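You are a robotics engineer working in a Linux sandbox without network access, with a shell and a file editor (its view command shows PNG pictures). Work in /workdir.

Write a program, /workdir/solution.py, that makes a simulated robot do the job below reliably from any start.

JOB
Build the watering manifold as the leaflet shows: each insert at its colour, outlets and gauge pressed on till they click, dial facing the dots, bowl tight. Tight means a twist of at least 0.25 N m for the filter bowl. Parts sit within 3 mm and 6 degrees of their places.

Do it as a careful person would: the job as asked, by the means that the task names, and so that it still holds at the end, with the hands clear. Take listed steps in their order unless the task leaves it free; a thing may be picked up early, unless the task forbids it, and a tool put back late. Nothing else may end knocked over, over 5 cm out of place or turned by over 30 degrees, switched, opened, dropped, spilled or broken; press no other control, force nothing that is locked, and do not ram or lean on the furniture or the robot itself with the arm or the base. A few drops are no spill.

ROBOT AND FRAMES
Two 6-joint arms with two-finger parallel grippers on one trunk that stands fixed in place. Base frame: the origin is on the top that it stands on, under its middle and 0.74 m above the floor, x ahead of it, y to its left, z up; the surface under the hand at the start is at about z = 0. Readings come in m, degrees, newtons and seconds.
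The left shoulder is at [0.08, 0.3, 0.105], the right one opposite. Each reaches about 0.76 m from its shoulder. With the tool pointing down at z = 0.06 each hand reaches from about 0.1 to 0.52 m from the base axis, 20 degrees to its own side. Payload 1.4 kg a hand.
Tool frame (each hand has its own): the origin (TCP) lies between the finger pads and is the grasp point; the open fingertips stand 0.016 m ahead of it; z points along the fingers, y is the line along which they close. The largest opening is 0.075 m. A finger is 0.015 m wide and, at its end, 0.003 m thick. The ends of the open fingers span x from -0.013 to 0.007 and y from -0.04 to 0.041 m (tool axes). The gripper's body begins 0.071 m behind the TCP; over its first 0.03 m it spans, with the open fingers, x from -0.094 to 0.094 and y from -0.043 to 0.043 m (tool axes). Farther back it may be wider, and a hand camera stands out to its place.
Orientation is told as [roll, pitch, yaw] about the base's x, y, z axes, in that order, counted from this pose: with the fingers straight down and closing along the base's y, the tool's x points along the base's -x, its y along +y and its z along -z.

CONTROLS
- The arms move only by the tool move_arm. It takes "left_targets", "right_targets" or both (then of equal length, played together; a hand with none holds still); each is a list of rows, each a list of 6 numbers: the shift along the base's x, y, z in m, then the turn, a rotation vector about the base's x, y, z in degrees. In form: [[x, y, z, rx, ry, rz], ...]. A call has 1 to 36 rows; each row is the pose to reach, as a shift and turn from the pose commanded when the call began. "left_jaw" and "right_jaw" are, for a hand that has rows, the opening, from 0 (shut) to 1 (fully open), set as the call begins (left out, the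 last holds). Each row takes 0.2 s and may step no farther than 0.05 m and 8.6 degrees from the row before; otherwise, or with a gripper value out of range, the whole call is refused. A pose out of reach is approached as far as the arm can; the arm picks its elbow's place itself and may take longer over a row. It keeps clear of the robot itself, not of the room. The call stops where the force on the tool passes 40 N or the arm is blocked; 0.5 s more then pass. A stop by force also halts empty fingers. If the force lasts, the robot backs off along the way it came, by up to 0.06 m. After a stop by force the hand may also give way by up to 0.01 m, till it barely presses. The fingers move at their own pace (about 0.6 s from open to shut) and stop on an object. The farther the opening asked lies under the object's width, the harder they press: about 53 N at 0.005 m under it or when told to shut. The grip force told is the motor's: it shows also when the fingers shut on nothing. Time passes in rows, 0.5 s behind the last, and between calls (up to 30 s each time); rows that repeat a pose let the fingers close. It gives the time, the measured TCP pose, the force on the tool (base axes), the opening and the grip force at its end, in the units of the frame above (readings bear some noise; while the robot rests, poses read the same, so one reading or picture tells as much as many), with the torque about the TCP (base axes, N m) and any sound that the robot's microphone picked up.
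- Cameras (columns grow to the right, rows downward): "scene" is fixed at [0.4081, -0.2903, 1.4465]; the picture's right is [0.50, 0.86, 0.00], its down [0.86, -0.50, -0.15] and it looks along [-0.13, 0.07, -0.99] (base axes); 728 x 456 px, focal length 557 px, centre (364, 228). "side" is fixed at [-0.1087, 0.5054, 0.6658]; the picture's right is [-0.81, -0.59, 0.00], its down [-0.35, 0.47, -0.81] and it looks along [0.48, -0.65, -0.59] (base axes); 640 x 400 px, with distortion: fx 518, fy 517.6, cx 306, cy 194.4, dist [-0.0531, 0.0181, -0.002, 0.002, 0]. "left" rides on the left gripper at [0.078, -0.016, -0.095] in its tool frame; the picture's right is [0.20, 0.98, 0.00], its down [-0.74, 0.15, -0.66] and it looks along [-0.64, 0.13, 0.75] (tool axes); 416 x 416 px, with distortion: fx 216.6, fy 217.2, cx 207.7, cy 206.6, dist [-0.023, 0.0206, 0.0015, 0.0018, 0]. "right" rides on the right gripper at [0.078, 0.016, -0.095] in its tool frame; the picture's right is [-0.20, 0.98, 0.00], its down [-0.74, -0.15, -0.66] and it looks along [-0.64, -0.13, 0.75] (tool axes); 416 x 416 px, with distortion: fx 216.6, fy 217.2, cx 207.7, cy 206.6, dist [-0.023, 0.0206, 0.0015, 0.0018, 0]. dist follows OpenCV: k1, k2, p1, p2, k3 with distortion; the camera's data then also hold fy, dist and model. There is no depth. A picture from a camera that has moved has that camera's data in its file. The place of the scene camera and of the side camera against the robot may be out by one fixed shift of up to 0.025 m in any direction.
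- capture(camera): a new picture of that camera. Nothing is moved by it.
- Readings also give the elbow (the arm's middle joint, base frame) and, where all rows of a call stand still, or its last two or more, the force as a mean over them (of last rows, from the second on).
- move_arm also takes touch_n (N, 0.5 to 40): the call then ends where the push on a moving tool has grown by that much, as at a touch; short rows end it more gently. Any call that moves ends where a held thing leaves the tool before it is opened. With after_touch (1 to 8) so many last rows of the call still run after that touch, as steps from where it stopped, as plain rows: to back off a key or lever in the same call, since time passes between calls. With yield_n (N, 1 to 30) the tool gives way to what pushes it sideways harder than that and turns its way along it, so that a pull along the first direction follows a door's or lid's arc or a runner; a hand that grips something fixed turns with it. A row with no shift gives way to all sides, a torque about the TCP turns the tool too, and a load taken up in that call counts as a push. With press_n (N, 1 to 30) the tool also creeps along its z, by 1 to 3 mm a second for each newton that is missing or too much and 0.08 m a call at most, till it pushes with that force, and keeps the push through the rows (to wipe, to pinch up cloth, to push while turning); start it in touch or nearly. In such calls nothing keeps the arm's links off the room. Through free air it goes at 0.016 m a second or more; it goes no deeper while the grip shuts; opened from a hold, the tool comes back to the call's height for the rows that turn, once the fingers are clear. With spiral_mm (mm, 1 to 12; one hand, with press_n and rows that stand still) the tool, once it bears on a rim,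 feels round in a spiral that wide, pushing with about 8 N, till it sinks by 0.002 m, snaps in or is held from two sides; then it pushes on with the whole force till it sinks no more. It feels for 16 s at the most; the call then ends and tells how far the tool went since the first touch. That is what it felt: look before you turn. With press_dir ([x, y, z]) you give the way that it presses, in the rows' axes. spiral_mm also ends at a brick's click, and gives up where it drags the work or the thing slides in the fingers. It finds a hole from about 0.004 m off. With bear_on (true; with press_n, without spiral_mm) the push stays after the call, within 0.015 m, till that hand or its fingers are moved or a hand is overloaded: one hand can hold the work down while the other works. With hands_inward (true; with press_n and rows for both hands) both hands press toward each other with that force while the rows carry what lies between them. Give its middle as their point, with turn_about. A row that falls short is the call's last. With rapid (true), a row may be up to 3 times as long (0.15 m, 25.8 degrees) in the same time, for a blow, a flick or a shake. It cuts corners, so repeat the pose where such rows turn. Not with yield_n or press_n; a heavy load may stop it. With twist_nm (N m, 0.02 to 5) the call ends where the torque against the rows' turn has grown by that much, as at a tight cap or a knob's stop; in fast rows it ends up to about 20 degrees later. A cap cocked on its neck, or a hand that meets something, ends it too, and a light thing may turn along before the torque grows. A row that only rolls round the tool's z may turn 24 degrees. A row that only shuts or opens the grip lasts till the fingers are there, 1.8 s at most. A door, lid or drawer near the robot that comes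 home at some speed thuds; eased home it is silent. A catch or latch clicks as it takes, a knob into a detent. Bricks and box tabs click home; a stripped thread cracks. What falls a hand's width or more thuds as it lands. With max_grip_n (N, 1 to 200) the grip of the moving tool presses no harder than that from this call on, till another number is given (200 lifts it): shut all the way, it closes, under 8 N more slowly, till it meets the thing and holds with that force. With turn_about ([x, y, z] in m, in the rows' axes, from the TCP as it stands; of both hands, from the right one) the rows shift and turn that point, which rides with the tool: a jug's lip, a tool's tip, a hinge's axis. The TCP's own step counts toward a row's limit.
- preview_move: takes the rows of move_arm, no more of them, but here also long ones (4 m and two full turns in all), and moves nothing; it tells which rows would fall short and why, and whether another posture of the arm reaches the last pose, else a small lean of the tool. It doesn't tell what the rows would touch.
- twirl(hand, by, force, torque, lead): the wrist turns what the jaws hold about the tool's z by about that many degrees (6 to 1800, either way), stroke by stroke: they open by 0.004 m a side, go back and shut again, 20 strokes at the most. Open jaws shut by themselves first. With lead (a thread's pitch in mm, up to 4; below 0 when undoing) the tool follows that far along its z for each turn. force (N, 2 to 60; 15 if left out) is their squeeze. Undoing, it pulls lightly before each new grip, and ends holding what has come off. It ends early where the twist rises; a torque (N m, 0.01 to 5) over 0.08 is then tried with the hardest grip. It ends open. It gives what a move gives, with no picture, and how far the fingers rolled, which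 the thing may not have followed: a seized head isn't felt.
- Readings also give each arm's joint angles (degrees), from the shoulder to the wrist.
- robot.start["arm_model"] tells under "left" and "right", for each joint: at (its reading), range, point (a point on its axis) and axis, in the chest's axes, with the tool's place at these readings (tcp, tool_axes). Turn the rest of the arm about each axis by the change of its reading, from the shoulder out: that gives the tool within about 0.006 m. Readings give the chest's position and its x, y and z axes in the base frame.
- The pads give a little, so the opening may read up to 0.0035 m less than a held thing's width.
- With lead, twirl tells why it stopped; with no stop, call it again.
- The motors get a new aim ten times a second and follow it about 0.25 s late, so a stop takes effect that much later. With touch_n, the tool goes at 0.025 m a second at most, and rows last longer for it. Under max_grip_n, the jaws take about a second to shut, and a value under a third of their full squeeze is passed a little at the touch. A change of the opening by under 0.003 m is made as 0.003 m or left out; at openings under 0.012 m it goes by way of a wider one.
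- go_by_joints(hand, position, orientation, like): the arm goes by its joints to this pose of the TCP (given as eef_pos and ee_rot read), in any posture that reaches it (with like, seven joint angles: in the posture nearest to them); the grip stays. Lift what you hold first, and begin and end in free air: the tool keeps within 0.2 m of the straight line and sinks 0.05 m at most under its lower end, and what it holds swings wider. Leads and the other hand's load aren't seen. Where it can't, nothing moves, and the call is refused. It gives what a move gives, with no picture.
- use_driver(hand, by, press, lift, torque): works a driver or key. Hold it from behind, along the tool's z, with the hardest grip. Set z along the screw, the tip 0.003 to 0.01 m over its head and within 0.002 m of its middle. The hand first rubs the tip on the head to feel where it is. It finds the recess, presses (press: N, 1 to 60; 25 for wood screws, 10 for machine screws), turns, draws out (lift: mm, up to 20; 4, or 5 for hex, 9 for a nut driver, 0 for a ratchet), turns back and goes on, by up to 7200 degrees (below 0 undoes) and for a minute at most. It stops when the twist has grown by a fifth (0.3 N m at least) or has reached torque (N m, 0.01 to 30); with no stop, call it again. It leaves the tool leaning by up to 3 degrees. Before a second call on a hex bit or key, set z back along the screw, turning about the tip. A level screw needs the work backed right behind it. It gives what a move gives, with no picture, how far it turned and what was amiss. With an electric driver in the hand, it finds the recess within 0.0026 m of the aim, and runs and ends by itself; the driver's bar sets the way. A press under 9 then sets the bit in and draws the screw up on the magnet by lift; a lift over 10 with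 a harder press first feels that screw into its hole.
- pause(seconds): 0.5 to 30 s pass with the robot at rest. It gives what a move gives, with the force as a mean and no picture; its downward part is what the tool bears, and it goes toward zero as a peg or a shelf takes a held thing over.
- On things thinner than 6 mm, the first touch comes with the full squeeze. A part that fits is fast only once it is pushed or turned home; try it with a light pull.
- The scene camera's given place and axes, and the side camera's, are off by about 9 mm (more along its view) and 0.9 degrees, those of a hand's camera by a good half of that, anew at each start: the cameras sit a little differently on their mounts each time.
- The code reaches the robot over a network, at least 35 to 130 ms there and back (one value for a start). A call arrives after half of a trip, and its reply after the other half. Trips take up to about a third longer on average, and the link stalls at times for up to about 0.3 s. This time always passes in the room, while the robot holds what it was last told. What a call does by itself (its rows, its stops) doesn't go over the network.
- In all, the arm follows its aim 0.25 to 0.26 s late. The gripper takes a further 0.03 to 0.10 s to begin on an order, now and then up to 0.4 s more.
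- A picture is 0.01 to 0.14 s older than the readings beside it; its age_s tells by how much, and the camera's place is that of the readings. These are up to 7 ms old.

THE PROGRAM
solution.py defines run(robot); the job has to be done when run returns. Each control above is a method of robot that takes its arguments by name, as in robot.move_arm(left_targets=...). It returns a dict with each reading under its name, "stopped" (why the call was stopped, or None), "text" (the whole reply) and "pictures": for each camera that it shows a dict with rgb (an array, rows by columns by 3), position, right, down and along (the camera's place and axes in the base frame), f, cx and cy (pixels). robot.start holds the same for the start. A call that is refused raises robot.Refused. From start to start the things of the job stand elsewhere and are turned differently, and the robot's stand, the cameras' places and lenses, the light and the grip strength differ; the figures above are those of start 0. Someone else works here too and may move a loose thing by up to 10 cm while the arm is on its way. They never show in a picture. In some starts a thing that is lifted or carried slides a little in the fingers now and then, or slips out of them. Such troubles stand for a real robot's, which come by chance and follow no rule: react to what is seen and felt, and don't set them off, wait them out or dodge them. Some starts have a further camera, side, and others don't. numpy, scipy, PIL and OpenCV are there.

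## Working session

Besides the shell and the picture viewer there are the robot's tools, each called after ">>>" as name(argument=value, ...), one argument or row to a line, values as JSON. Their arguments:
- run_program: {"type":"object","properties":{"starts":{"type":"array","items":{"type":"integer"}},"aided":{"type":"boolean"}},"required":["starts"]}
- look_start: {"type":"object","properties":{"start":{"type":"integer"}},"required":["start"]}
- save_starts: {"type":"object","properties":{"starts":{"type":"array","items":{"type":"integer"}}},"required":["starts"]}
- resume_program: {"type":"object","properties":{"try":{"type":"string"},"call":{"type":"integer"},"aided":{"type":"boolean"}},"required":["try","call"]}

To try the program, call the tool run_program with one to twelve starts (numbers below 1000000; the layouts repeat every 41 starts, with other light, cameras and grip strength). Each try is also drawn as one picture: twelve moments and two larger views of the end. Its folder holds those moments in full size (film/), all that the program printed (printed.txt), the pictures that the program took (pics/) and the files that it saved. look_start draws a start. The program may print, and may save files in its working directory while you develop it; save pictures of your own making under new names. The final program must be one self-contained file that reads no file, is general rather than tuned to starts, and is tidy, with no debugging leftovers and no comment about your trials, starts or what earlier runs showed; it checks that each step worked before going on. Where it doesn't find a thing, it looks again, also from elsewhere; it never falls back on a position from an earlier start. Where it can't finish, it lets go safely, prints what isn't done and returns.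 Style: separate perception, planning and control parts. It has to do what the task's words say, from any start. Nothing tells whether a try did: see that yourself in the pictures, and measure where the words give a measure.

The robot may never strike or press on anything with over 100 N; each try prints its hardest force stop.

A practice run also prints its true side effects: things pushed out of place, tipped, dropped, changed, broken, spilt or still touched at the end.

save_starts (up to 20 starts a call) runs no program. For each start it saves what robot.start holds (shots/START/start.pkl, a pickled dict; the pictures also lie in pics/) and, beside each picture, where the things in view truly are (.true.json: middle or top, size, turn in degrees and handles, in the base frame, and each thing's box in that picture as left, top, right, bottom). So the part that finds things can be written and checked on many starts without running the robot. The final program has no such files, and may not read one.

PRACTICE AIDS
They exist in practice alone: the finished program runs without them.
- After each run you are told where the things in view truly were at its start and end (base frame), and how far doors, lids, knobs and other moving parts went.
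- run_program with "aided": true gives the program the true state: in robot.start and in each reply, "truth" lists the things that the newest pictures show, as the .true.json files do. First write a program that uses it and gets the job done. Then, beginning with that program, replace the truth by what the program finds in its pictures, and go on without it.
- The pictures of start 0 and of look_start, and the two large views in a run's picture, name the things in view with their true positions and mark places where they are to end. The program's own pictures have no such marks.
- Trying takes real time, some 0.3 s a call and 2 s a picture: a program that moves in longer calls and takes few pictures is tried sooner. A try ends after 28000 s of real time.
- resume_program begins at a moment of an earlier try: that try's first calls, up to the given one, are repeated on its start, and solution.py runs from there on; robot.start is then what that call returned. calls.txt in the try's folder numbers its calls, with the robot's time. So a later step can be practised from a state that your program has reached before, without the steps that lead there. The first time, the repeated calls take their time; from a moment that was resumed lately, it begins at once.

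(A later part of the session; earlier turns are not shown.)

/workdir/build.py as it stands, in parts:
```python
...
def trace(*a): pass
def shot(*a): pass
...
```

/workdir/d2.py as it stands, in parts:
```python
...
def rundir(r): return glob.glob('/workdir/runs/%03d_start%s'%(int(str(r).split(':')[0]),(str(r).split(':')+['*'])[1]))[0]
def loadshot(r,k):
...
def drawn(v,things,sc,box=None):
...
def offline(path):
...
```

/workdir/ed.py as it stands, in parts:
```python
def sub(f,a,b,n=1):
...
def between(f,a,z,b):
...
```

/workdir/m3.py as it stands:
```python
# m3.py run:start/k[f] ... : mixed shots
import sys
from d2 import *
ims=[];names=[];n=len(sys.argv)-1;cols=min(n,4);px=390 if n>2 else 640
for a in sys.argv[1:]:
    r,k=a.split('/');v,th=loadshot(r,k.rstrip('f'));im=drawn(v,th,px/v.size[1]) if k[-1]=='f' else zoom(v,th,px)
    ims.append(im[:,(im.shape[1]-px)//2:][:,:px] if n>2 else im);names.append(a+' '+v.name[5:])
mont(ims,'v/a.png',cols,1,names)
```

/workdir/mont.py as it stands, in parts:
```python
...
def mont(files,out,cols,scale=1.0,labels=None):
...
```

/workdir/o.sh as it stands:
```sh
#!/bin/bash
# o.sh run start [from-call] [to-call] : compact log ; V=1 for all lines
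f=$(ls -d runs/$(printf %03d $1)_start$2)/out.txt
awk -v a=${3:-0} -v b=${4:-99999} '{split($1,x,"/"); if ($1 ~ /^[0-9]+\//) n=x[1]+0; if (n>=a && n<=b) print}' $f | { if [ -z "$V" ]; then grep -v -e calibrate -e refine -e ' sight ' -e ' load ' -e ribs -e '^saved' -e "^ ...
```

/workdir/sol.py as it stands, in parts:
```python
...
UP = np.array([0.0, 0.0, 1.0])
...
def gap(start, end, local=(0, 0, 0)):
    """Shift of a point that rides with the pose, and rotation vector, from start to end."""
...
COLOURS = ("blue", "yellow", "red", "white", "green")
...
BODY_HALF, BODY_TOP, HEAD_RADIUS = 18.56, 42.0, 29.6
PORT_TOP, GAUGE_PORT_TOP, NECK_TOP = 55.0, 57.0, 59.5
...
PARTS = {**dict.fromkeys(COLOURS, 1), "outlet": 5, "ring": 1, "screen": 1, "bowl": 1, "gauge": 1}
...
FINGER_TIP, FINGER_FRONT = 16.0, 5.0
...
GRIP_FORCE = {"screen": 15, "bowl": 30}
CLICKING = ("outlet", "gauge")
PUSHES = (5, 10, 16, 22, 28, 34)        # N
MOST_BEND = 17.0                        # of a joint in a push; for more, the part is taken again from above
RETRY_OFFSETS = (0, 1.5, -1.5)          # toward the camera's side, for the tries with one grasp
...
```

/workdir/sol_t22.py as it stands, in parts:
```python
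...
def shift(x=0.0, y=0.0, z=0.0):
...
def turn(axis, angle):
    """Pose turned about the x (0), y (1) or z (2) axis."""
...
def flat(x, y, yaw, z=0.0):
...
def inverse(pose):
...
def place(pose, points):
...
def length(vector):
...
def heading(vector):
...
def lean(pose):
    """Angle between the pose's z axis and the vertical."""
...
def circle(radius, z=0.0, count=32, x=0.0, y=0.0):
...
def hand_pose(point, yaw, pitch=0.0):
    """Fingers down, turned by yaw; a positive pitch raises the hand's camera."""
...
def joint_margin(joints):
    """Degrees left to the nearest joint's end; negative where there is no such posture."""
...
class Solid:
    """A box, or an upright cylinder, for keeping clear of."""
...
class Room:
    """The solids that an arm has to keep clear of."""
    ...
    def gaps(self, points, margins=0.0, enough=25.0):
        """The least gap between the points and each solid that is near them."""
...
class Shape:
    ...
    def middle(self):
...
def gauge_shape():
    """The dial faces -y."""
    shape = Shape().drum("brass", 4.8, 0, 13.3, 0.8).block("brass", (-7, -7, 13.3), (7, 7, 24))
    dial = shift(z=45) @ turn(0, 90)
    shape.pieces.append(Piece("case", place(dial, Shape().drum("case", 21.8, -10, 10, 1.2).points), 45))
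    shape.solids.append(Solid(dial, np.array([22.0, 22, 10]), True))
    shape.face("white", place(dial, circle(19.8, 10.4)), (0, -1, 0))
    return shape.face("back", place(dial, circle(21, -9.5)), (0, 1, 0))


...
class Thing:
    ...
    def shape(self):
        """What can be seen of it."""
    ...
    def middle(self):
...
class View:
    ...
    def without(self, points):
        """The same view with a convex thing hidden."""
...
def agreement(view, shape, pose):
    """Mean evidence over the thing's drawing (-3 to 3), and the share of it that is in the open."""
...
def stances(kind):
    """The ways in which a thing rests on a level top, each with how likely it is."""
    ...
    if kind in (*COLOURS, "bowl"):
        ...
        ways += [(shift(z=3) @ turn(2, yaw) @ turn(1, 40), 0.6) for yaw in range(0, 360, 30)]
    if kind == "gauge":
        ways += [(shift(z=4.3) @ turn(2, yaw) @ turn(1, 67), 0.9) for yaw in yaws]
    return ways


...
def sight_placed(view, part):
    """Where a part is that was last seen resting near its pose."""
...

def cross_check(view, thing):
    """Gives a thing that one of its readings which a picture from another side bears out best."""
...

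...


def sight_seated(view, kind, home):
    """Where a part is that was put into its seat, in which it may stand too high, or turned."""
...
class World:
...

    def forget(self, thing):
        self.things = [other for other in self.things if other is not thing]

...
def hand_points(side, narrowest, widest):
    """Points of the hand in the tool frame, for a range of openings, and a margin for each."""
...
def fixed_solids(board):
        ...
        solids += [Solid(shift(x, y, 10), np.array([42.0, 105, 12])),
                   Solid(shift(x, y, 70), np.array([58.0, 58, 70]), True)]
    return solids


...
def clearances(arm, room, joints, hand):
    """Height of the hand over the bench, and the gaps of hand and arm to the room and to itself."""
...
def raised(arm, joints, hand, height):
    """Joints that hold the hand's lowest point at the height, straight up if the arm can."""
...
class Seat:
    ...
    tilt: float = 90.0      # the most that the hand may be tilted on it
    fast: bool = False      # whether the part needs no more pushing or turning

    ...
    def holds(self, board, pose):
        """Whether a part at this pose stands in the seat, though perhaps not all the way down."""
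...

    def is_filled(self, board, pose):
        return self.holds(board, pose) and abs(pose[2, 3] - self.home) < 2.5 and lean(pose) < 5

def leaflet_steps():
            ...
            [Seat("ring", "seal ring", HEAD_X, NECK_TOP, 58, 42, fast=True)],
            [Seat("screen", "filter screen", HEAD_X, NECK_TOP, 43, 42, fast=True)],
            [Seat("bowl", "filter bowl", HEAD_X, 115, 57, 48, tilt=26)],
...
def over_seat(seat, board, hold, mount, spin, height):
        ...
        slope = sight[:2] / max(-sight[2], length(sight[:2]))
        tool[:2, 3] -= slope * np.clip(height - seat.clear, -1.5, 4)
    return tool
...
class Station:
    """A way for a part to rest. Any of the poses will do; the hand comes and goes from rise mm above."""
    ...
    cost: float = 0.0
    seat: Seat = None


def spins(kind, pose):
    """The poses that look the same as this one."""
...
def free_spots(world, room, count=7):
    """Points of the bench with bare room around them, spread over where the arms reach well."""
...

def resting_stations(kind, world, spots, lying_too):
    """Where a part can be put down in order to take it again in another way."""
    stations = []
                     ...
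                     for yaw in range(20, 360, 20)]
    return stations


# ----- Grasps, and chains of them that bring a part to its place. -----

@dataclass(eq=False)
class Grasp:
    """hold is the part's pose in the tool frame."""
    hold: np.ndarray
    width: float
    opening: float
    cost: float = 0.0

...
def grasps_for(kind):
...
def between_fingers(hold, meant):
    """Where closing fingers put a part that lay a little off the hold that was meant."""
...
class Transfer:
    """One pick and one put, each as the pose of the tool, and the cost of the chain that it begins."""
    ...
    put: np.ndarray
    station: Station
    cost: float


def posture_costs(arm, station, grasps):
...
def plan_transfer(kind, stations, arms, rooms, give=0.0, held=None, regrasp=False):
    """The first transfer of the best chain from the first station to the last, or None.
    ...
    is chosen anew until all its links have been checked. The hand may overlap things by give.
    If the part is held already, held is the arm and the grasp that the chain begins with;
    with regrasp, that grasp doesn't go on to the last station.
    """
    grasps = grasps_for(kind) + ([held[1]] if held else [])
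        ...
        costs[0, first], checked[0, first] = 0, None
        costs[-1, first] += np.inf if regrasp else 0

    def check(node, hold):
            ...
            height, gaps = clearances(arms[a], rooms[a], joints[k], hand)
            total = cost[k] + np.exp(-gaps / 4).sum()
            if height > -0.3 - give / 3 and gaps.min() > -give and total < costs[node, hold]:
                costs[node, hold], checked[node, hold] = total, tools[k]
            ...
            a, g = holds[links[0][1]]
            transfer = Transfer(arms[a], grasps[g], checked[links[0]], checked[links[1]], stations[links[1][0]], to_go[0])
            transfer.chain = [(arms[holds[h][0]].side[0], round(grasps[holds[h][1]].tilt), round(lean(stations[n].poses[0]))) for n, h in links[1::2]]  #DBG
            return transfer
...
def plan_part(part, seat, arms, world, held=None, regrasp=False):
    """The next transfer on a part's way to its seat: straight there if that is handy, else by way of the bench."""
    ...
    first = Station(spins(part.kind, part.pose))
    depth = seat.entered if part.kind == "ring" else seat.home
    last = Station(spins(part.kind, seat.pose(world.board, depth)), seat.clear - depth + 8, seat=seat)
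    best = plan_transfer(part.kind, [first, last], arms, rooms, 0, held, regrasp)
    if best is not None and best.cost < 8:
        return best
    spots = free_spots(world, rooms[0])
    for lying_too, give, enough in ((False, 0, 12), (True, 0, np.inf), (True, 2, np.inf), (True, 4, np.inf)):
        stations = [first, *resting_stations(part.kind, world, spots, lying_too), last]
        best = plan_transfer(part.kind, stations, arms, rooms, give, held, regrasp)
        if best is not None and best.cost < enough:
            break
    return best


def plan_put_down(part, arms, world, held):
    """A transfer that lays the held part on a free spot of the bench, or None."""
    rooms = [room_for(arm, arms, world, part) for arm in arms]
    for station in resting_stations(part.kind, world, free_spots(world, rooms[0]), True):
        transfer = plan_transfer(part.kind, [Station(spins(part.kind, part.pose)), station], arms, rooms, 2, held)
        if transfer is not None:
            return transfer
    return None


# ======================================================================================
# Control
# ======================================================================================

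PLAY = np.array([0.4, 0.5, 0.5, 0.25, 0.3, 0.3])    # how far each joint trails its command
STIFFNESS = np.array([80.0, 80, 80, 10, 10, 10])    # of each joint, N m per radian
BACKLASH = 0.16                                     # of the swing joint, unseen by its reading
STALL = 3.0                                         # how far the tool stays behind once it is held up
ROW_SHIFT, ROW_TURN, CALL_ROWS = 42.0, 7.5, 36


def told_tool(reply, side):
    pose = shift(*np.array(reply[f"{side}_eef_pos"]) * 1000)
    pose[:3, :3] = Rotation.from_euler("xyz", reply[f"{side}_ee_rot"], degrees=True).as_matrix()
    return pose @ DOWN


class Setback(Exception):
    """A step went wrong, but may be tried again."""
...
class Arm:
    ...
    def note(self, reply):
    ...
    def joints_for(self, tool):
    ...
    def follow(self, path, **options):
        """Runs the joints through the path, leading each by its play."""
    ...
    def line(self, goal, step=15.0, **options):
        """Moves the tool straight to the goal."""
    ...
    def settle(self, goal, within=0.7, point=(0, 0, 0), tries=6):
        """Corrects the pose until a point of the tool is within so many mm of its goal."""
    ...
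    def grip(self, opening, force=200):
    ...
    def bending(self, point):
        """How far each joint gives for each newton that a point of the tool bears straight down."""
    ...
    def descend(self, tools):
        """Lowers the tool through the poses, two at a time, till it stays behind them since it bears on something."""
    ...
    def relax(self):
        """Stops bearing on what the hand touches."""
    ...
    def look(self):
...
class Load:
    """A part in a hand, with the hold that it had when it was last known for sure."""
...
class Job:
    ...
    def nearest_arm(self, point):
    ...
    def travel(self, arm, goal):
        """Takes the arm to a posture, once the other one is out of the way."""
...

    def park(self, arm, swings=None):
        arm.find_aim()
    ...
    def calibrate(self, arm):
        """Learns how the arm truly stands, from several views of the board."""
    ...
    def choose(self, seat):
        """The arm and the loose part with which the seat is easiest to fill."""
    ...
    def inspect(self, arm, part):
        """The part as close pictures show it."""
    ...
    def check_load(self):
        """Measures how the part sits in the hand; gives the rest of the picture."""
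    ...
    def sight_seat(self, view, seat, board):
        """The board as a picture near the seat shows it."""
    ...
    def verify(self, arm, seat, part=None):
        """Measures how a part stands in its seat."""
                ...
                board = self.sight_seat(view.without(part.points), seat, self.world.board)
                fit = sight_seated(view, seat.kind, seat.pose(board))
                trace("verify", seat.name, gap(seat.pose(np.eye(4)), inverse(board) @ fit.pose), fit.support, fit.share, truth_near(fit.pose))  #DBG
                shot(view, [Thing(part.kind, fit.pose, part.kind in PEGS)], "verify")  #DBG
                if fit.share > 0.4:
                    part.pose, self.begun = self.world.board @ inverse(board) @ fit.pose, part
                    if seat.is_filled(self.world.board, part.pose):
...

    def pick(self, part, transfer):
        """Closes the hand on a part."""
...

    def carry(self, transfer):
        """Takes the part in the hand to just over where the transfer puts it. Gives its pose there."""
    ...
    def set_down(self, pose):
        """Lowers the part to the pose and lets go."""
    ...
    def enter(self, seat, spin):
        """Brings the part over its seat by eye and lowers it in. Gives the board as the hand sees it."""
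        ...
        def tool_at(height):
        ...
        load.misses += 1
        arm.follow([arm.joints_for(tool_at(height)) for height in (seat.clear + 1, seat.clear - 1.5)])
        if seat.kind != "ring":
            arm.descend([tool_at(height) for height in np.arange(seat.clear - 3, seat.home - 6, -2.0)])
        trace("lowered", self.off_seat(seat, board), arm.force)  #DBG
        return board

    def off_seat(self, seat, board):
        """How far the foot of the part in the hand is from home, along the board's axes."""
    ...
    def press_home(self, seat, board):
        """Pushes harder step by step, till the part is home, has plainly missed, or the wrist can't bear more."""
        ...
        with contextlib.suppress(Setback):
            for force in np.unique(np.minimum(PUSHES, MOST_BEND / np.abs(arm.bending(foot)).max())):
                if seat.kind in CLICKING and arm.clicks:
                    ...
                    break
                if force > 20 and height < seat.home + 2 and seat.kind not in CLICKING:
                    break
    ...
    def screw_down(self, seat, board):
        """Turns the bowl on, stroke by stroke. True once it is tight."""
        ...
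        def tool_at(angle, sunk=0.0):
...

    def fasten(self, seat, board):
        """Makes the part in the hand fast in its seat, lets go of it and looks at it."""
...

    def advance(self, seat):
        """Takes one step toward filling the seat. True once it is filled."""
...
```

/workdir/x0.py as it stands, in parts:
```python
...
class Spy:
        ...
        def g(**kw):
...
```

View /workdir/v/a.png

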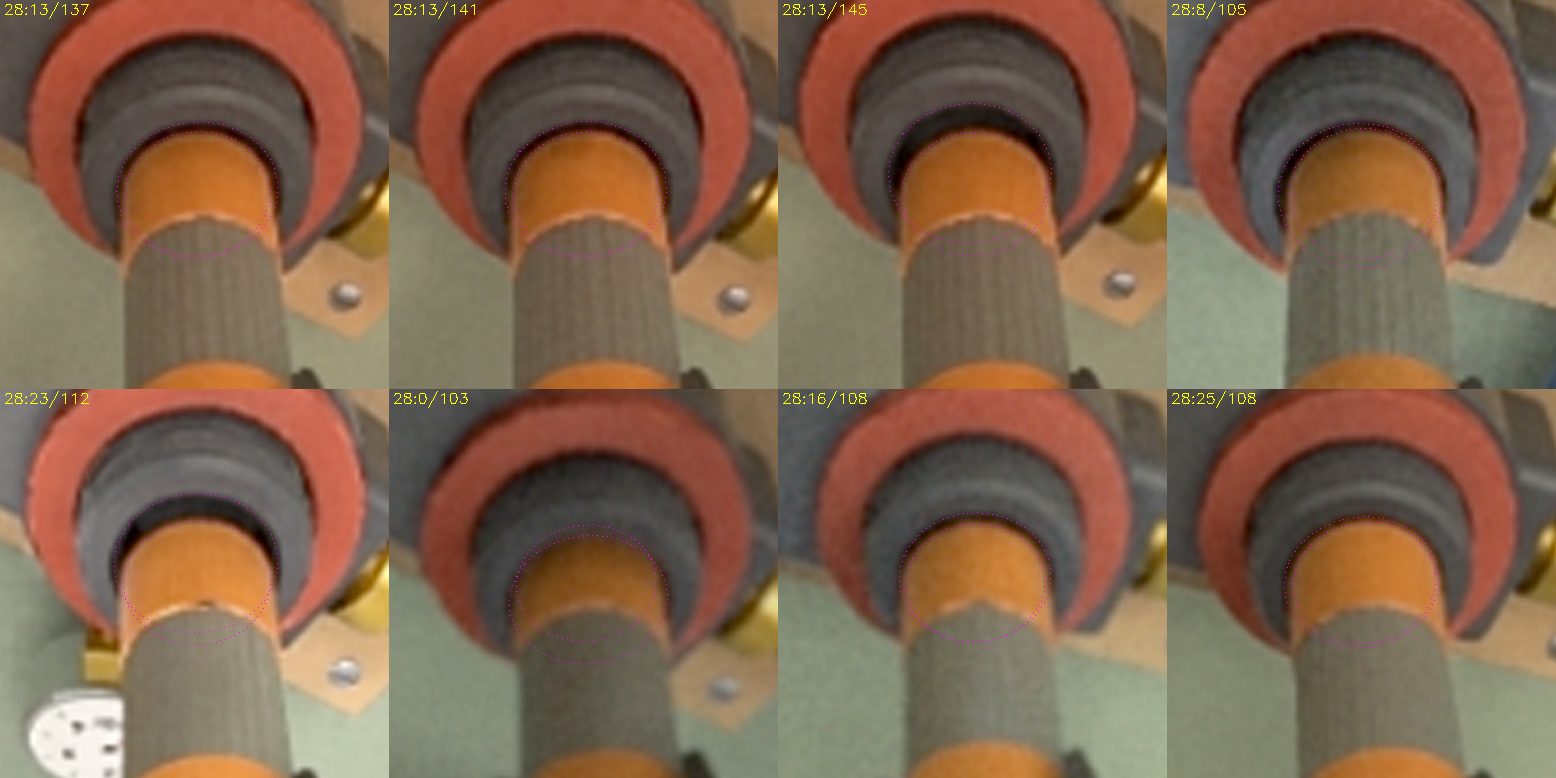

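```bash
cd /workdir; ./o.sh 28 13 | head -40; for s in 0 2 13 16 19 25 31 8 23 1 14 36; do ./o.sh 28 $s | grep gripped | sed 's/[][]/ /g' | awk '{d=sqrt($4*$4+$5*$5+$6*$6); if (d>2.8) print '$s', $0}'; done
```

```text
31/56s ===== blue insert
38/79s dial 0.441 0.036911916
38/79s dial 0.442 0.034653082
38/79s cross [401.2 -379.3 8.4] 90 False 0.862 0.803 1.13
38/79s cross [397.8 -382 13.7] 40 False 0.473 0.482 7.8
38/79s cross [401.2 -379.2 8.4] 90 False 0.879 0.803 1.13
38/79s fetch [401.2 -379.2 8.4] 90 10.3 ((r 54 0)) [-18.4 0 26.6] 24
42/97s pregrasp [-0.8 -0.6 -0.1 0.2 0 -0.4] 50 0.909
50/105s gripped 0 [1.3 -0.1 9.2 -0.1 -0.3 -0.1] [-1.4 1.7 7.1]
blue insert: the fingers didn't get hold of it
51/106s SETBACK the fingers didn't get hold of it
59/126s cross [370 -509.6 8.4] 90 False 1 0.917 0.657
59/126s cross [364.4 -508.5 14.4] 19 False 0.661 0.259 9.5
59/126s cross [365.2 -508.6 13.7] 40 False 0.565 0.545 8.14
59/126s cross [368.3 -510.1 14.] 180 False 0.411 0.286 2.6
59/126s cross [370 -509.6 8.4] 90 False 1 0.917 0.67
59/126s fetch [370 -509.6 8.4] 90 11.4 ((r 5 90) (r 46 0)) [-1 14 10.] 41
64/137s pregrasp [-0.5 -1.2 -0.4 0 0 0.6] 48 0.762
70/143s gripped 27 [0.8 0.1 -0.8 0 0 0.1] [1.6 -0.5 3.3]
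73/146s deliver 8.15 ((r 47 90) (r 46 0))
80/161s set down [0.8 0.4 0.4 0.2 0 0.1] [-1.3 -1 1.9]
82/163s fetch [170 -620 8.5] 90 3.95 ((r 46 0)) [-16.3 0 29.2] 30
86/170s pregrasp [0.7 0 0.3 -0.2 -0.1 0.5] 55 0.982
90/175s gripped 15.5 [0.5 -0.1 -0.2 0 0 0.1] [-0.5 0.3 0.5]
93/177s deliver 3.84 ((r 46 0))
109/198s lowered [0.7 2.3 6.9] [-2.1 -0.8 2.9]
112/202s push 16 [0.3 0.1 3.2] 0.401 [1 0 18.1]
113/203s push 17.3 [0.3 -0.2 2.8] 0.558 [-0.3 1 17.7]
116/205s fastened [1.1 1.8 7.1]
123/215s verify blue insert [0 0 0 0 0 -0.] 0 0 ()
126/220s verify blue insert [0 0 -3.2 0 0 1.5] 2 0.0426 ()
blue insert: it isn't seen in its place
126/220s SETBACK it isn't seen in its place
130/223s verify blue insert [-0.3 0.1 2.6 -0.1 -0.2 -2.5] 2 0.0444 ()
133/228s verify blue insert [0 0 0 0 0 -0.] 0 0 ()
136/233s verify blue insert [0 0 -3.6 0 0 1.7] 5 0.106 ()
147/259s cross [240.2 -149.8 8.4] 90 False 0.915 0.983 0.976
147/259s cross [248.3 -153.5 13.7] 40 False 0.429 0.309 9.66
147/259s cross [240.2 -149.8 8.4] 90 False 0.915 0.967 1
147/259s fetch [240.2 -149.8 8.4] 90 8.59 ((r 110 90) (r 46 0)) [-19.8 0 3.2] 30
0 367/489s gripped 28.7  0.9 -1.9 2 -0.8 -0.7 0.1   -0.2 0.8 0.2 
2 943/1314s gripped 42.2  0.8 -0.6 5.6 -0.3 0.2 -0.5   1.9 -1.5 4.8 
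13 50/105s gripped 0  1.3 -0.1 9.2 -0.1 -0.3 -0.1   -1.4 1.7 7.1 
13 225/378s gripped 26.6  -0.5 -0.4 9.2 0.1 0.1 -0.   -0.4 -0.3 6.5 
25 456/629s gripped 28.6  -1.2 0.7 -2.8 0.2 0.3 0.2   -0.4 0.5 -0.3 
8 240/326s gripped 16.1  -1 0.6 -3 0.1 0.4 0.   1.1 0.5 1.1 
1 624/758s gripped 0  -0.7 0.5 3.2 0.1 -0.2 -0.   -3.1 0 4.5 
1 640/780s gripped 0  0 -0.4 3.3 0.1 -0.3 -0.   -3.2 -1.9 7. 
1 672/816s gripped 0  -0.4 0.3 3.1 0.1 -0.1 0.1   -3.2 -2.3 6.1 
1 687/833s gripped 0  1 0.2 3 0.3 0 0.2   -2 -1.6 7.8 
1 704/851s gripped 0  1 0.7 3 0.2 -0.4 0.1   0.2 -0.3 1.3 
14 549/749s gripped 28.6  0.2 -0.8 3.5 0.2 -0.2 -0.1   1.1 -0.5 1.7 
36 661/898s gripped 0  -0.4 1.3 2.8 0.2 0.4 0.2   -0.1 -0.2 2.2 
36 676/914s gripped 0  0.1 0.8 3.6 0.4 0 0.1   -0.7 -1 7. 
36 708/951s gripped 0  -0.5 0.1 3.3 0.2 0.3 0.   -2 -2.3 6.4 
36 724/970s gripped 0  0.2 0.1 3.5 0.1 -0.1 0.1   -1.4 -2.7 7.5 
36 757/1008s gripped 0  0.7 0.9 3.8 0.1 -0.3 -0.1   -0.5 -1.5 6.9 
```

```bash
cd /workdir; ./o.sh 28 13 205 232 | grep -v cross; ./o.sh 28 2 925 945 | grep -v -e cross -e dial; cat > /tmp/g.py <<'E'
from d2 import *
ims=[];names=[]
for r,n in(('28:13',50),('28:13',225),('28:2',943)):
    fs=[(pickle.load(open(f,'rb'))[4],int(f.split('/')[-1][1:4]),f) for f in sorted(glob.glob(rundir(r)+'/p*.pkl'))]
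    k=[k for m,k,f in fs if m<n][-1];ki=[k for m,k,f in fs if m<n and('insp' in f)][-1]
    v,th=loadshot(r,k);vi,thi=loadshot(r,ki);L=pickle.load(open(rundir(r)+'/calls.pkl','rb'))
    job=offline(rundir(r).split('/')[-1]+'/state_prep.pkl');arm=job.arms[0];arm.note(L[n-2][2]);T=arm.tool
    pts,mg=hand_points('right',round(arm.opening),round(arm.opening));W=place(T,pts);print(r,n,'tool',T[:3,3],T[:3,2],T[:3,1],'open',arm.opening,'lowest',W[:,2].min(),pts[W[:,2].argmin()])
    for t in thi:
        R=Room(t.solids);g=np.array([R.gaps(w[None]).min() for w in W])
        if g.min()<12: print('   ',t.kind,t.middle,'gap %.1f'%g.min(),pts[g.argmin()],W[g.argmin()])
    ims+=[drawn(v,thi,1.2)];names+=[r+' '+v.name]
mont(ims,'v/a.png',3,1,names)
E
./py /tmp/g.py
```

```text
208/338s verify blue insert [-0.5 0 -0.1 0.8 0.3 13.3] 43 0.915 ((insert [342 -175 58.] 2 -116))
208/338s ===== yellow insert
211/348s dial 0.998 0.0611444
211/348s dial 0.998 0.0611444
215/359s dial 0.649 0.046840914
215/359s dial 0.649 0.04689325
215/359s fetch [398.1 -145.4 8.3] 90 14.4 ((r 5 90) (r 40 0)) [-1 -14 10.] 35
219/372s pregrasp [-1.2 1.8 -0.5 0.1 0 0.1] 51 0.823
225/378s gripped 26.6 [-0.5 -0.4 9.2 0.1 0.1 -0.] [-0.4 -0.3 6.5]
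228/381s deliver 8.44 ((r 175 90) (r 46 0))
926/1283s verify filter bowl [0.4 -0.2 -1.4 -0.3 -0.7 -6.5] 142 0.826 ((screen [342 -155 77.] 0 14) (ring [342 -155 45.] 0 139) (bowl [342 -155 87.] 0 -75))
926/1283s ===== gauge
929/1292s fetch [421.4 -256.8 10.2] 89.9 18 ((r -70 90) (r -58 0) (r -24 0)) [43.3 0 27.9] 51
934/1305s pregrasp [-0.4 -0.1 1.8 -1 0.2 -0.2] 122 0.744
943/1314s gripped 42.2 [0.8 -0.6 5.6 -0.3 0.2 -0.5] [1.9 -1.5 4.8]
28:13 50 tool [ 398.73 -364.4    28.29] [ 0.1  -0.58 -0.81] [0.99 0.17 0.  ] open 24.1 lowest 11.167329497806737 [  7.  -14.6  16. ]
    board [ 333.08 -204.82   29.75] gap 0.4 [  7.  -14.6  16. ] [ 385.03 -370.51   11.17]
    strip [ 438.73 -346.7     9.01] gap 3.2 [-7.  14.6 16. ] [ 415.67 -376.83   19.53]
    blue [ 401.15 -379.26    8.42] gap 3.6 [  7. -12.  16.] [ 387.59 -370.08   11.18]
28:13 225 tool [ 396.76 -144.94   27.12] [-0.09 -0.   -1.  ] [-0.09  1.    0.  ] open 35.3 lowest 10.472874003596441 [ -7.  -20.1  16. ]
    board [ 333.08 -204.82   29.75] gap -0.1 [ 7.  20.1 16. ] [ 386.66 -125.57   11.9 ]
    gauge [ 397.16 -191.77   18.87] gap 1.2 [  7.   -22.27   4.  ] [ 391.4  -167.75   23.65]
    yellow [ 398.1  -145.33    8.42] gap 2.9 [  0.  -17.5  16. ] [ 396.87 -162.42   11.1 ]
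28:2 943 tool [ 428.04 -273.67   29.46] [-0.13  0.3  -0.95] [ 0.93  0.36 -0.01] open 50.5 lowest 11.657259304568665 [-7.  27.6 16. ]
    board [ 347.95 -294.89   29.75] gap 1.5 [ -7.  -27.6  16. ] [ 402.52 -284.92   12.45]
    holder [ 459.34 -223.25   10.85] gap 4.6 [ 7.  27.6 16. ] [ 449.48 -252.91   16.18]
    gauge [ 421.48 -257.06   10.16] gap 2.9 [ 0. 25. 16.] [ 449.37 -260.04   13.96]
```

View /workdir/v/a.png

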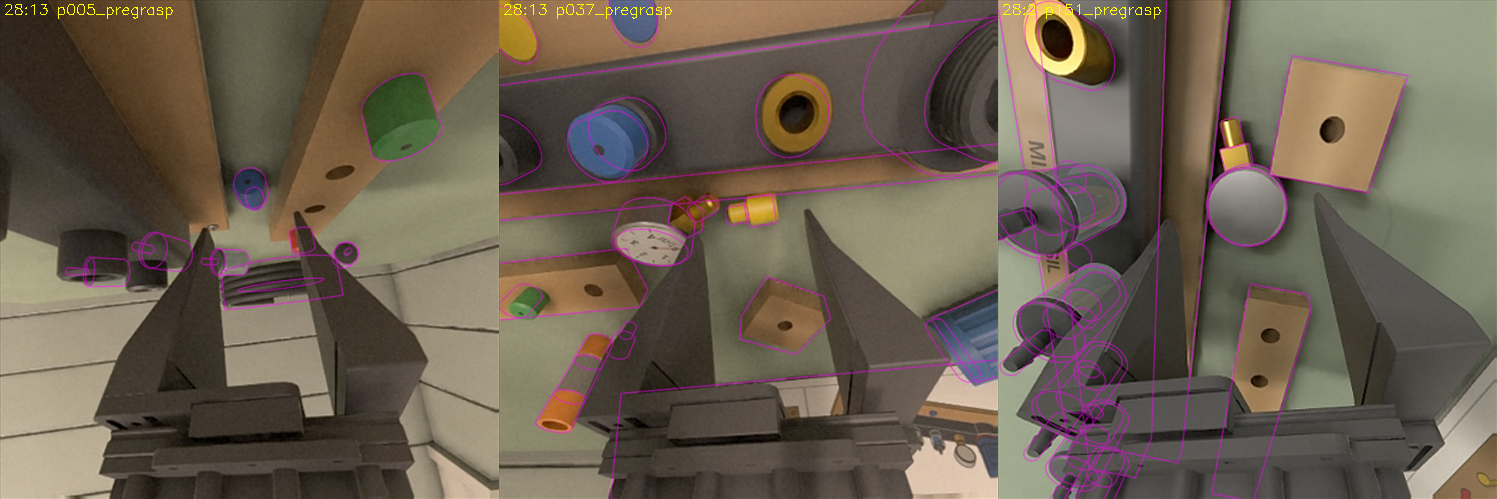

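```bash
cd /workdir; grep -a -B3 -A6 "robot's body" runs/028_start13/out.txt | cut -c1-250 | head -30; echo; ./o.sh 28 25 | grep -B7 -A1 "^[0-9/s]* SETBACK it isn't where" | grep -v -e dial -e cross | head -50
```

```text
669/1004s    refine outlet [ 156.1 -386.9   14.8] lean 90 90 False 94 0.712
669/1004s fetch [ 156.9 -385.9   14.7] 90 7.79 ((r 90 90) (r 40 0)) [-27.   0.  10.] 43
673/1019s pregrasp [-0.4 -0.5 -0.5  0.9 -1.  -0.2] 110 0.859
    # 675 move_arm {'right hand out of reach, approached as far as the arm can': "row 2 (row 2: the arm would meet the robot's body; short by 0.004 m and 0.0 degrees)"}
outlet at the green dot: the right arm fell short
675/1021s SETBACK the right arm fell short
681/1033s    dial -0.576 0.004378082
681/1033s    refine gauge [  90.3 -366.1   33.1] lean 0 0 False 27 0.233
681/1033s    dial -0.826 0.0038734027
681/1033s    refine gauge [  62.4 -380.5    9.8] lean 90 90 False 20 0.183

 # 309 move_arm {'heard': 'snap'}
309/401s push 21 [-2.7 -4.8 -11.2] 2.72 [-0.1 2.2 19.8]
317/411s verify outlet at the blue dot [0.2 0.3 -1.7 0.3 0.5 3.3] 121 0.976 ((insert [342 -275 58.] 1 -38) (outlet [342 -275 69.] 0 146))
317/411s ===== outlet at the yellow dot
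320/425s fetch [360.6 -565.2 14.7] 89.9 9.85 ((r -90 90) (r -58 0)) [25 0 10.] 43
325/440s pregrasp [0 0 0 0 0 0.] 0 0
outlet at the yellow dot: it isn't where it was seen
325/440s SETBACK it isn't where it was seen
330/457s fetch [299 -575.5 14.8] 89.9 6.26 ((r 40 0)) [-20.3 0 33.] 43
--
839/1124s pregrasp [1 1.6 -2.2 0 -0.1 0.4] 101 0.727
844/1129s gripped 43 [0.3 0.2 0.2 0 0.1 -0.] [0.6 2.2 0.]
847/1132s deliver 8.02 ((r -56 0) (r -24 0))
854/1143s set down [0.4 0.8 0.2 0.1 -0.3 0.2] [1 0.8 0.3]
856/1145s fetch [330.6 -218.5 80.1] 0 3.35 ((r -24 0)) [17.3 0 51.1] 33
861/1154s pregrasp [-0.1 -0.6 0.4 0 0.1 1.8] 45 0.292
gauge: it isn't where it was seen
861/1154s SETBACK it isn't where it was seen
--
874/1176s pregrasp [-4.1 -1 1.4 -0.1 -0.2 6.2] 77 0.546
880/1181s gripped 42.7 [-0.5 0.3 -0.4 -0.1 0 -0.] [1 0.1 0.5]
883/1184s deliver 12.5 ((r -45 0) (r 0 0))
892/1201s set down [0.2 0 9.2 0.4 0.1 -0.2] [0.3 -0.8 2.3]
894/1203s fetch [330.4 -218.4 80.1] 0 7.36 ((r 0 0)) [1 0 57.5] 51
898/1217s pregrasp [4.1 -1.3 0.1 0.1 0 2.1] 11 0.0786
gauge: it isn't where it was seen
898/1217s SETBACK it isn't where it was seen
```

```bash
cd /workdir; for s in 23 0 19 31 ; do echo == $s; V=1 ./o.sh 28 $s | awk '/===== outlet/{exit} {print}' | sed 's/[][()]/ /g' | awk '/lowered/{printf "\nlow %s |", $5} /push/{printf " %s:%s", $3,$6} /fastened/{printf " | fast %s", $5} /verify/{printf " | ver %s true %s", $7,$17} /deliver/{printf "\n   tilt %s", $5}' | paste - - 2>/dev/null| cut -c1-150; echo; done
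```

```text
== 23
	   tilt -11
low 10.6 | 5:9.5 10:5.5 16:1.9 22:-1.6 | fast 0.4 | ver -0.3 true 0	   tilt -123
   tilt 46	low 11.1 | 5:9.7 10:7.3 16:0.5 20:-3. | fast 3.1 | ver 2.6 true 2 | ver 1.8 true 2
   tilt 0	low 9.1 | 5:8.8 10:5.1 16:-1. 22:-1.8 | fast 0. | ver -0.1 true 1
   tilt -11	low 9.4 | 5:9.2 10:4.7 16:2. 22:-1.7 | fast 0. | ver 0.7 true 2
   tilt 1	low 10.4 | 5:9.1 10:5.9 16:3.5 22:-0.9 | fast 1.2 | ver 0.7 true 1

== 0
	   tilt 0
low 9.4 | 5:9.2 10:5.1 16:1.2 22:-1.8 | fast -0.3 | ver -1.2 true 0	   tilt -11
low 9.6 | 5:9.3 10:5.8 16:0.1 22:-2.1 | fast -0. | ver -0.1 true 1	   tilt -11
low 7.8 | 5:6.6 10:4.2 16:1.7 22:-3.8 | fast -1. | ver 0 true 0	   tilt 0
low 10.8 | 5:10.6 10:6.5 16:4.1 22:0.1 | fast 1.1 | ver 0.9 true 2	   tilt 1
low 8.1 | 5:7.5 10:5.9 16:3.4 22:-0.6 | fast 0.4 | ver -0.7 true 1	

== 19
	   tilt -24
low 11.1 | 5:9.6 10:8.4 16:2.1 22:-4.5 | fast -0.6 | ver -0.2 true 1	   tilt 0
low 10.5 | 5:9.8 10:6. 16:1.1 22:-0.8 | fast 0.1 | ver 0.5 true 1	   tilt 0
low 10.3 | 5:9.6 10:9. 16:3.9 22:-1.3 | fast 0.3 | ver 0.5 true 1	   tilt 0
low 10.2 | 5:8.8 10:6. 16:3.5 22:-0.7 | fast 0.1 | ver 0.1 true 1	   tilt 1
low 8.5 | 5:7.8 10:5.8 16:2.6 22:-0.9 | fast 1. | ver 0.6 true 1	

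== 31
	   tilt -11
low 9.3 | 5:7.3 10:5. 16:1.3 22:-3.2 | fast -0.4 | ver -0.4 true 0	   tilt -12
low 9. | 5:7.1 10:4.7 16:-1.5 22:-3.4 | fast -0.3 | ver -0.2 true 1	   tilt -11
low 8.8 | 5:8.6 10:4.6 16:1.1 22:-2.2 | fast -0.4 | ver 0.1 true 1	   tilt 0
low 10.1 | 5:9.4 10:5.3 16:3. 22:-0.9 | fast 2.5 | ver 1.1 true 1	   tilt 1
low 10.5 | 5:9.9 10:5.1 16:2.2 22:-0.8 | fast 1. | ver 0.6 true 2	
```

```bash
cd /workdir; cat > /tmp/e.py <<'E'
from ed import *
sub('b','circle(21, -9.5)','circle(21.4, -9.5)')
# occluders
sub('c','''    def forget(self, thing):''','''    def unblocked(self, view, part):
        """The view with those parts hidden that stand between the eye and this one."""
        sights = np.linspace(part.points[::8], view.eye, 40).reshape(-1, 3)
        for thing in self.things:
            beside = thing.kind in PARTS and length((thing.middle - part.middle)[:2]) > 20
            if beside and Room(thing.solids).gaps(sights).min() < 0:
                view = view.without(thing.points)
        return view

    def forget(self, thing):''')
sub('c','''def cross_check(view, thing):''','''def bears_out(view, part, fit):
    """Whether both the edges and the colours show the part where it was fitted."""
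    trace("   agreement", agreement(view, part.shape, fit.pose))  #DBG
    return fit.share > 0.38 and fit.support > 15 and agreement(view, part.shape, fit.pose)[0] > -0.3


def cross_check(view, thing):''')
# planning
sub('d','''Solid(shift(x, y, 70), np.array([58.0, 58, 70]), True)]''','''Solid(shift(x, y, 80), np.array([66.0, 66, 80]), True)]''')
sub('d','''    fast: bool = False      # whether''','''    lead_in: float = 1.5    # how far under the clear height a peg has to be in line
    fast: bool = False      # whether''')
sub('d','''np.clip(height - seat.clear, -1.5, 4)''','''np.clip(height - seat.clear, -seat.lead_in, 4)''')
sub('d','''NECK_TOP, 43, 42, fast=True)]''','''NECK_TOP, 43, 42, lead_in=-0.8, fast=True)]''')
sub('d','''abs(pose[2, 3] - self.home) < 2.5 and lean(pose) < 5''','''-3 < pose[2, 3] - self.home < 2.1 and lean(pose) < 5''')
sub('d','''    seat: Seat = None

''','''    seat: Seat = None       # if the part is to be entered there

''')
sub('d','''def resting_stations(kind, world, spots, lying_too):
    """Where a part can be put down in order to take it again in another way."""''','''def resting_stations(kind, spots, lying_too):
    """Where a part can be put down in order to take it again in another way."""''')
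between('d','''    if kind == "gauge":
        stations += [Station(spins(kind, world.board''','''# ----- Grasps, and chains''','''    return stations


def seat_stations(seat, board):
    """The seat as the end of a part's way and, for the gauge, as a stand in which it faces some other way."""
    depth = seat.entered if seat.kind == "ring" else seat.home
    stands = [Station(spins(seat.kind, seat.pose(board, depth) @ turn(2, yaw)), seat.clear - depth + 8, 2.0 * (yaw > 0), seat)
              for yaw in range(0, 360 if seat.kind == "gauge" else 1, 20)]
    return stands[0], stands[1:]


''')
sub('d','''    If the part is held already, held is the arm and the grasp that the chain begins with;
    with regrasp, that grasp doesn't go on to the last station.
''','''    If the part is held already, held is the arm and the grasp that the chain begins with; it
    may then fall the last few mm onto the bench. With regrasp, that grasp goes to no seat.
''')
sub('d','''        costs[-1, first] += np.inf if regrasp else 0
''','''        costs[[regrasp and station.seat is not None for station in stations], first] = np.inf
''')
sub('d','''            total = cost[k] + np.exp(-gaps / 4).sum()
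            if height > -0.3 - give / 3 and''','''            total = cost[k] + np.exp(-gaps / 4).sum() + max(-height, 0) / 4
            if height > (-0.3 - give / 3 if g < len(grasps_for(kind)) else -8) and''')
between('d','''    depth = seat.entered if part.kind == "ring" else seat.home
    last =''','''    best = plan_transfer(part.kind, [first, last]''','''    last, stands = seat_stations(seat, world.board)
''')
sub('d','''*resting_stations(part.kind, world, spots, lying_too), last]''','''*resting_stations(part.kind, spots, lying_too), *stands, last]''')
between('d','''    for station in resting_stations(part.kind, world, free''',None,'''    spots = free_spots(world, rooms[0])
    lowered = shift(*-part.middle[:2], -part.points[:, 2].min()) @ part.pose
    as_held = [Station(np.array([flat(x, y, yaw) @ lowered for yaw in range(0, 360, 30)])) for x, y, _ in spots]
    for station in resting_stations(part.kind, spots, True) + as_held:
        transfer = plan_transfer(part.kind, [Station(spins(part.kind, part.pose)), station], arms, rooms, 2, held)
        if transfer is not None:
            return transfer
    return None


def roomier(room, hand, tool, least):
    """A level shift of at least so many mm, and little more, that gives the hand more room."""
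    points = place(tool, hand[0])
    steps = np.vstack([circle(least + extra, count=16) for extra in (0, 1, 2)])
    return shift(*min(steps, key=lambda step: np.exp(-room.gaps(points + step, hand[1]) / 2).sum() + 0.1 * length(step)))


def first_free(arm, room, hand, options):
    """The first of the options, each a run of tool poses, that the arm can go through. None if there is none."""
    for tools in options:
        path = arm.joints_for(np.array(tools))
        if joint_margin(path).min() > 2 and all(clearances(arm, room, joints, hand)[1].min() > 3 for joints in path):
            return tools
    return None


def plan_tamp(arm, room, seat, board, ring):
    """Tool poses that bring the fingertips down beside the neck, one of them onto the ring's high side."""
    hand, centre = hand_points(arm.side, TAMP_OPENING, TAMP_OPENING), seat.pose(board)[:3, 3]
    yaws = [heading(ring.pose[:, 2]) + side + skew for skew in (0, 20, -20, 40, -40, 60, -60) for side in (90, -90)]
    return first_free(arm, room, hand, ([hand_pose(centre + (FINGER_TIP + z) * UP, yaw, pitch) for z in (35, 26, 8)]
                                        for yaw in yaws for pitch in (0, -20)))


TAMP_OPENING = 46
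''')
sub('d','''    station: Station
    cost: float
''','''    station: Station
    is_last: bool
    cost: float
''')
sub('d','''            transfer = Transfer(arms[a], grasps[g], checked[links[0]], checked[links[1]], stations[links[1][0]], to_go[0])''','''            transfer = Transfer(arms[a], grasps[g], checked[links[0]], checked[links[1]], stations[links[1][0]],
                                len(links) == 2, to_go[0])''')
# job
sub('f','''    def park(self, arm, swings=None):''','''    def lift(self, arm):
        """Raises the hand off the work."""
        hand = self.hand(arm)
        arm.line(arm.calibration.tool(raised(arm, arm.joints, hand, place(arm.tool, hand[0])[:, 2].min() + 25)), 7)

    def park(self, arm, swings=None):''')
sub('f','''                fit = sight_seated(view, seat.kind, seat.pose(board))''','''                view = self.world.unblocked(view, part)
                fit = sight_seated(view, seat.kind, seat.pose(board))''')
sub('f','''                if fit.share > 0.4:
                    part.pose,''','''                if bears_out(view, part, fit):
                    part.pose,''')
between('f','''    def pick(self, part, transfer):''','''    def carry(self''','''    def reach_around(self, part, transfer):
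        """Lowers the open fingers around a part, a little aside if they are held up. Gives the pose that was meant."""
        arm, grasp = transfer.arm, transfer.grasp
        arm.grip(grasp.opening + 20)
        self.travel(arm, arm.joints_for(shift(z=25) @ transfer.pick))
        view = self.world.unblocked(arm.look(), part)
        fit = sight_placed(view, part)
        trace("pregrasp", gap(part.pose, fit.pose, part.shape.middle), fit.support, fit.share)  #DBG
        shot(view, [Thing(part.kind, fit.pose, part.sunk)], "pregrasp")  #DBG
        if not bears_out(view, part, fit):
            self.astray = part.middle if part.middle[2] > BODY_TOP else None
            raise Setback("it isn't where it was seen")
        meant, part.pose = fit.pose @ inverse(part.pose) @ transfer.pick, fit.pose
        room, hand = self.room(arm, part), hand_points(arm.side, grasp.opening, grasp.opening)
        for least in (0, 2, 3.5):
            goal = roomier(room, hand, transfer.pick, least) @ meant
            arm.line(shift(z=16) @ goal, jaw=grasp.opening)
            arm.settle(shift(z=16) @ goal, 1.2 if length(gap(goal, meant)) < 0.5 else 0.8, (0, 0, 10), 3)
            arm.line(goal, 8)
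            arm.settle(goal, 1.0, (0, 0, 10), 3)
            trace("reached", gap(meant, goal)[:2], gap(goal, arm.tool), arm.force)  #DBG
            if gap(goal, arm.tool)[2] < 4.5:
                return meant
        grasp.cost += 3
        raise Setback("the fingers are held up")

    def pick(self, part, transfer):
        """Closes the hand on a part."""
        arm, grasp = transfer.arm, transfer.grasp
        self.calibrate(arm)
        meant = self.reach_around(part, transfer)
        hold = between_fingers(inverse(arm.tool) @ meant @ grasp.hold, grasp.hold)
        arm.grip(0, GRIP_FORCE.get(part.kind, 200))
        trace("gripped", arm.opening)  #DBG
        load = Load(arm, part.kind, Grasp(hold, grasp.width, grasp.opening), hold)
        if not load.is_gripped:
            arm.grip(grasp.opening)
            grasp.cost += 1
            raise Setback("the fingers didn't get hold of it")
        self.world.forget(part)
        self.load = load

    def release(self):
        """Opens the hand and lifts it off the part, which is given back."""
        arm, part = self.load.arm, self.load.part
        arm.grip(self.load.grasp.opening)
        self.load = None
        self.world.things.append(part)
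        self.lift(arm)
        return part

''')
sub('f','''        arm.follow([arm.joints_for(tool_at(height)) for height in (seat.clear + 1, seat.clear - 1.5)])
        if seat.kind != "ring":
            arm.descend([tool_at(height) for height in np.arange(seat.clear - 3, seat.home - 6, -2.0)])
''','''        arm.follow([arm.joints_for(tool_at(height)) for height in (seat.clear + 1, seat.clear - 1.5)])
        if seat.kind == "ring":
            arm.settle(tool_at(seat.clear - 2), 0.6, load.grasp.hold[:3, 3], 4)
        else:
            arm.descend([tool_at(height) for height in np.arange(seat.clear - 3, seat.home - 6, -2.0)])
''')
sub('f','''            for force in np.unique(np.minimum(PUSHES, MOST_BEND / np.abs(arm.bending(foot)).max())):''','''            for force in np.minimum(PUSHES, MOST_BEND / np.abs(arm.bending(foot)).max()):''')
sub('f','''if force > 20 and height < seat.home + 2''','''if force > 25 and height < seat.home + 1''')
between('f','''    def fasten(self, seat, board):''','''    def advance(self''','''    def check_entered(self, seat, board):
        """Makes sure that the part in the hand is far enough in its seat to stay there. Gives the board."""
        board = self.sight_seat(self.check_load(), seat, board)
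        trace("fastened", self.off_seat(seat, board))  #DBG
        if seat.home + self.off_seat(seat, board)[2] > min((seat.clear + seat.entered) / 2, seat.entered + 14, seat.clear - 6):
            raise Setback("it doesn't go in")
        return board

    def fasten(self, seat, board):
        """Makes the part in the hand fast in its seat, lets go of it and looks at it."""
        arm = self.load.arm
        seat.fast, arm.clicks = seat.kind in ("ring", "screen"), 0
        if seat.kind in (*COLOURS, *CLICKING):
            self.press_home(seat, board)
        else:
            arm.relax()
        if seat.kind != "ring" and not arm.clicks:
            board = self.check_entered(seat, board)
        if seat.kind == "bowl":
            seat.fast = self.screw_down(seat, board)
        self.verify(arm, seat, self.release())

    def leave_in(self, seat, board):
        """Lets go of a part that stands loosely in its seat, in order to take it again in another way."""
        self.load.arm.relax()
        pose = inverse(self.check_entered(seat, board)) @ self.load.part.pose
        part = self.begun = self.release()
        part.pose, part.sunk = seat.pose(self.world.board, seat.entered - 2) @ turn(2, heading(pose[:, 0])), True

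    def tamp(self, seat):
        """Presses a ring that has cocked on the neck down with the fingertips."""
        ring, self.begun = self.begun, None
        arm = self.nearest_arm(ring.middle)
        tools = plan_tamp(arm, self.room(arm, ring), seat, self.world.board, ring)
        if tools is None:
            raise Setback("the hand can't get at it")
        arm.grip(TAMP_OPENING)
        self.travel(arm, arm.joints_for(tools[0]))
        aside = self.sight_seat(arm.look().without(ring.points), seat, self.world.board) @ inverse(self.world.board)
        _, start, end = aside @ np.array(tools)
        arm.line(start)
        arm.settle(start, 0.8, (0, 0, FINGER_TIP), 4)
        for tool in np.linspace(start, shift(z=-4) @ end, 4)[1:]:
            arm.line(tool, 3)
        trace("tamped", gap(end, arm.tool), arm.force)  #DBG
        self.lift(arm)
        self.verify(arm, seat, ring)

    def deliver(self, seat):
        """Takes the part in the hand to its seat, or to where it can be taken again in a better way."""
        load = self.load
        regrasp = load.misses >= len(RETRY_OFFSETS)
        transfer = plan_part(load.part, seat, self.arms, self.world, (load.arm, load.grasp), regrasp)
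        if transfer is None:
            raise Setback("there is no place for it")
        trace("deliver", transfer.cost, transfer.chain)  #DBG
        pose = self.carry(transfer)
        if transfer.station.seat is None:
            self.set_down(pose)
        else:
            board = self.enter(seat, heading((inverse(self.world.board) @ pose)[:, 0]))
            (self.fasten if transfer.is_last else self.leave_in)(seat, board)

    def fetch(self, seat):
        """Picks up a part for the seat. One that stands in the seat already is made fast instead."""
        known = self.begun is not None and self.begun.kind == seat.kind
        part = self.begun if known else self.inspect(*self.choose(seat))
        if seat.has_cocked(self.world.board, part):
            self.begun = part
            return self.tamp(seat)
        transfer, self.begun = plan_part(part, seat, self.arms, self.world), None
        if transfer is None:
            raise Setback("the hand can't get at it")
        trace("fetch", part.middle, lean(part.pose), transfer.cost, transfer.chain, transfer.grasp.hold[:3, 3], transfer.grasp.opening)  #DBG
        self.pick(part, transfer)
        if seat.holds(self.world.board, part.pose) and transfer.is_last:
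            return self.fasten(seat, self.world.board)
        self.lift(transfer.arm)
        self.check_load()

''')
sub('d','''    def is_filled(self, board, pose):''','''    def has_cocked(self, board, part):
        """Whether the part is a ring that is part of the way down the neck."""
        return part.kind == "ring" and length(place(inverse(self.pose(board)), part.middle)[:2]) < 6 and part.middle[2] < NECK_TOP + 1

    def is_filled(self, board, pose):''')
E
./py /tmp/e.py; python3 build.py; python3 t15.py 28:16/139 28:16/141 28:16/143 28:8/122; python3 m3.py 28:16/139 28:16/140 28:8/122 28:8/121 
```

```text
28:16 p139_inspect_gauge 1.1s
   dial -0.974 0.003300221
   refine gauge [ 419.28 -224.77    9.8 ] lean 90 90 False 80.9 0.532
   refine gauge [ 414.23 -225.16   17.33] lean 67 67 False 24 0.14
   refine gauge [ 399.49 -218.86   33.35] lean 0 0 False 31 0.19
   -> [] [(array([ 419., -228.,   21.]), 112)]
28:16 p141_inspect_gauge 0.6s
   dial -0.972 0.0030578177
   refine gauge [ 417.93 -222.25    9.8 ] lean 90 90 False 82.4 0.56
   refine gauge [ 395.97 -217.36   33.35] lean 0 0 False 29 0.178
   -> [] [(array([ 419., -228.,   21.]), 112)]
28:16 p143_inspect_gauge 0.6s
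   dial -0.969 0.0032363944
   refine gauge [ 416.6  -222.74    9.8 ] lean 90 90 False 80.1 0.541
   refine gauge [ 396.74 -217.71   33.35] lean 0 0 False 29 0.179
   -> [] [(array([ 419., -228.,   21.]), 112)]
28:8 p122_inspect_gauge 0.8s
   refine gauge [ 371.11 -267.08   33.35] lean 0 0 False 31 0.307
   dial -0.961 0.025735782
   refine gauge [ 368.76 -285.7     9.8 ] lean 90 90 False 20 0.196
   dial -0.961 0.031118635
   refine gauge [ 364.23 -279.74   21.8 ] lean 90 90 False 17.4 0.161
   refine gauge [ 380.19 -267.42   17.33] lean 67 67 False 55 0.451
   -> [] [(array([ 393., -267.,   34.]), 0)]
```

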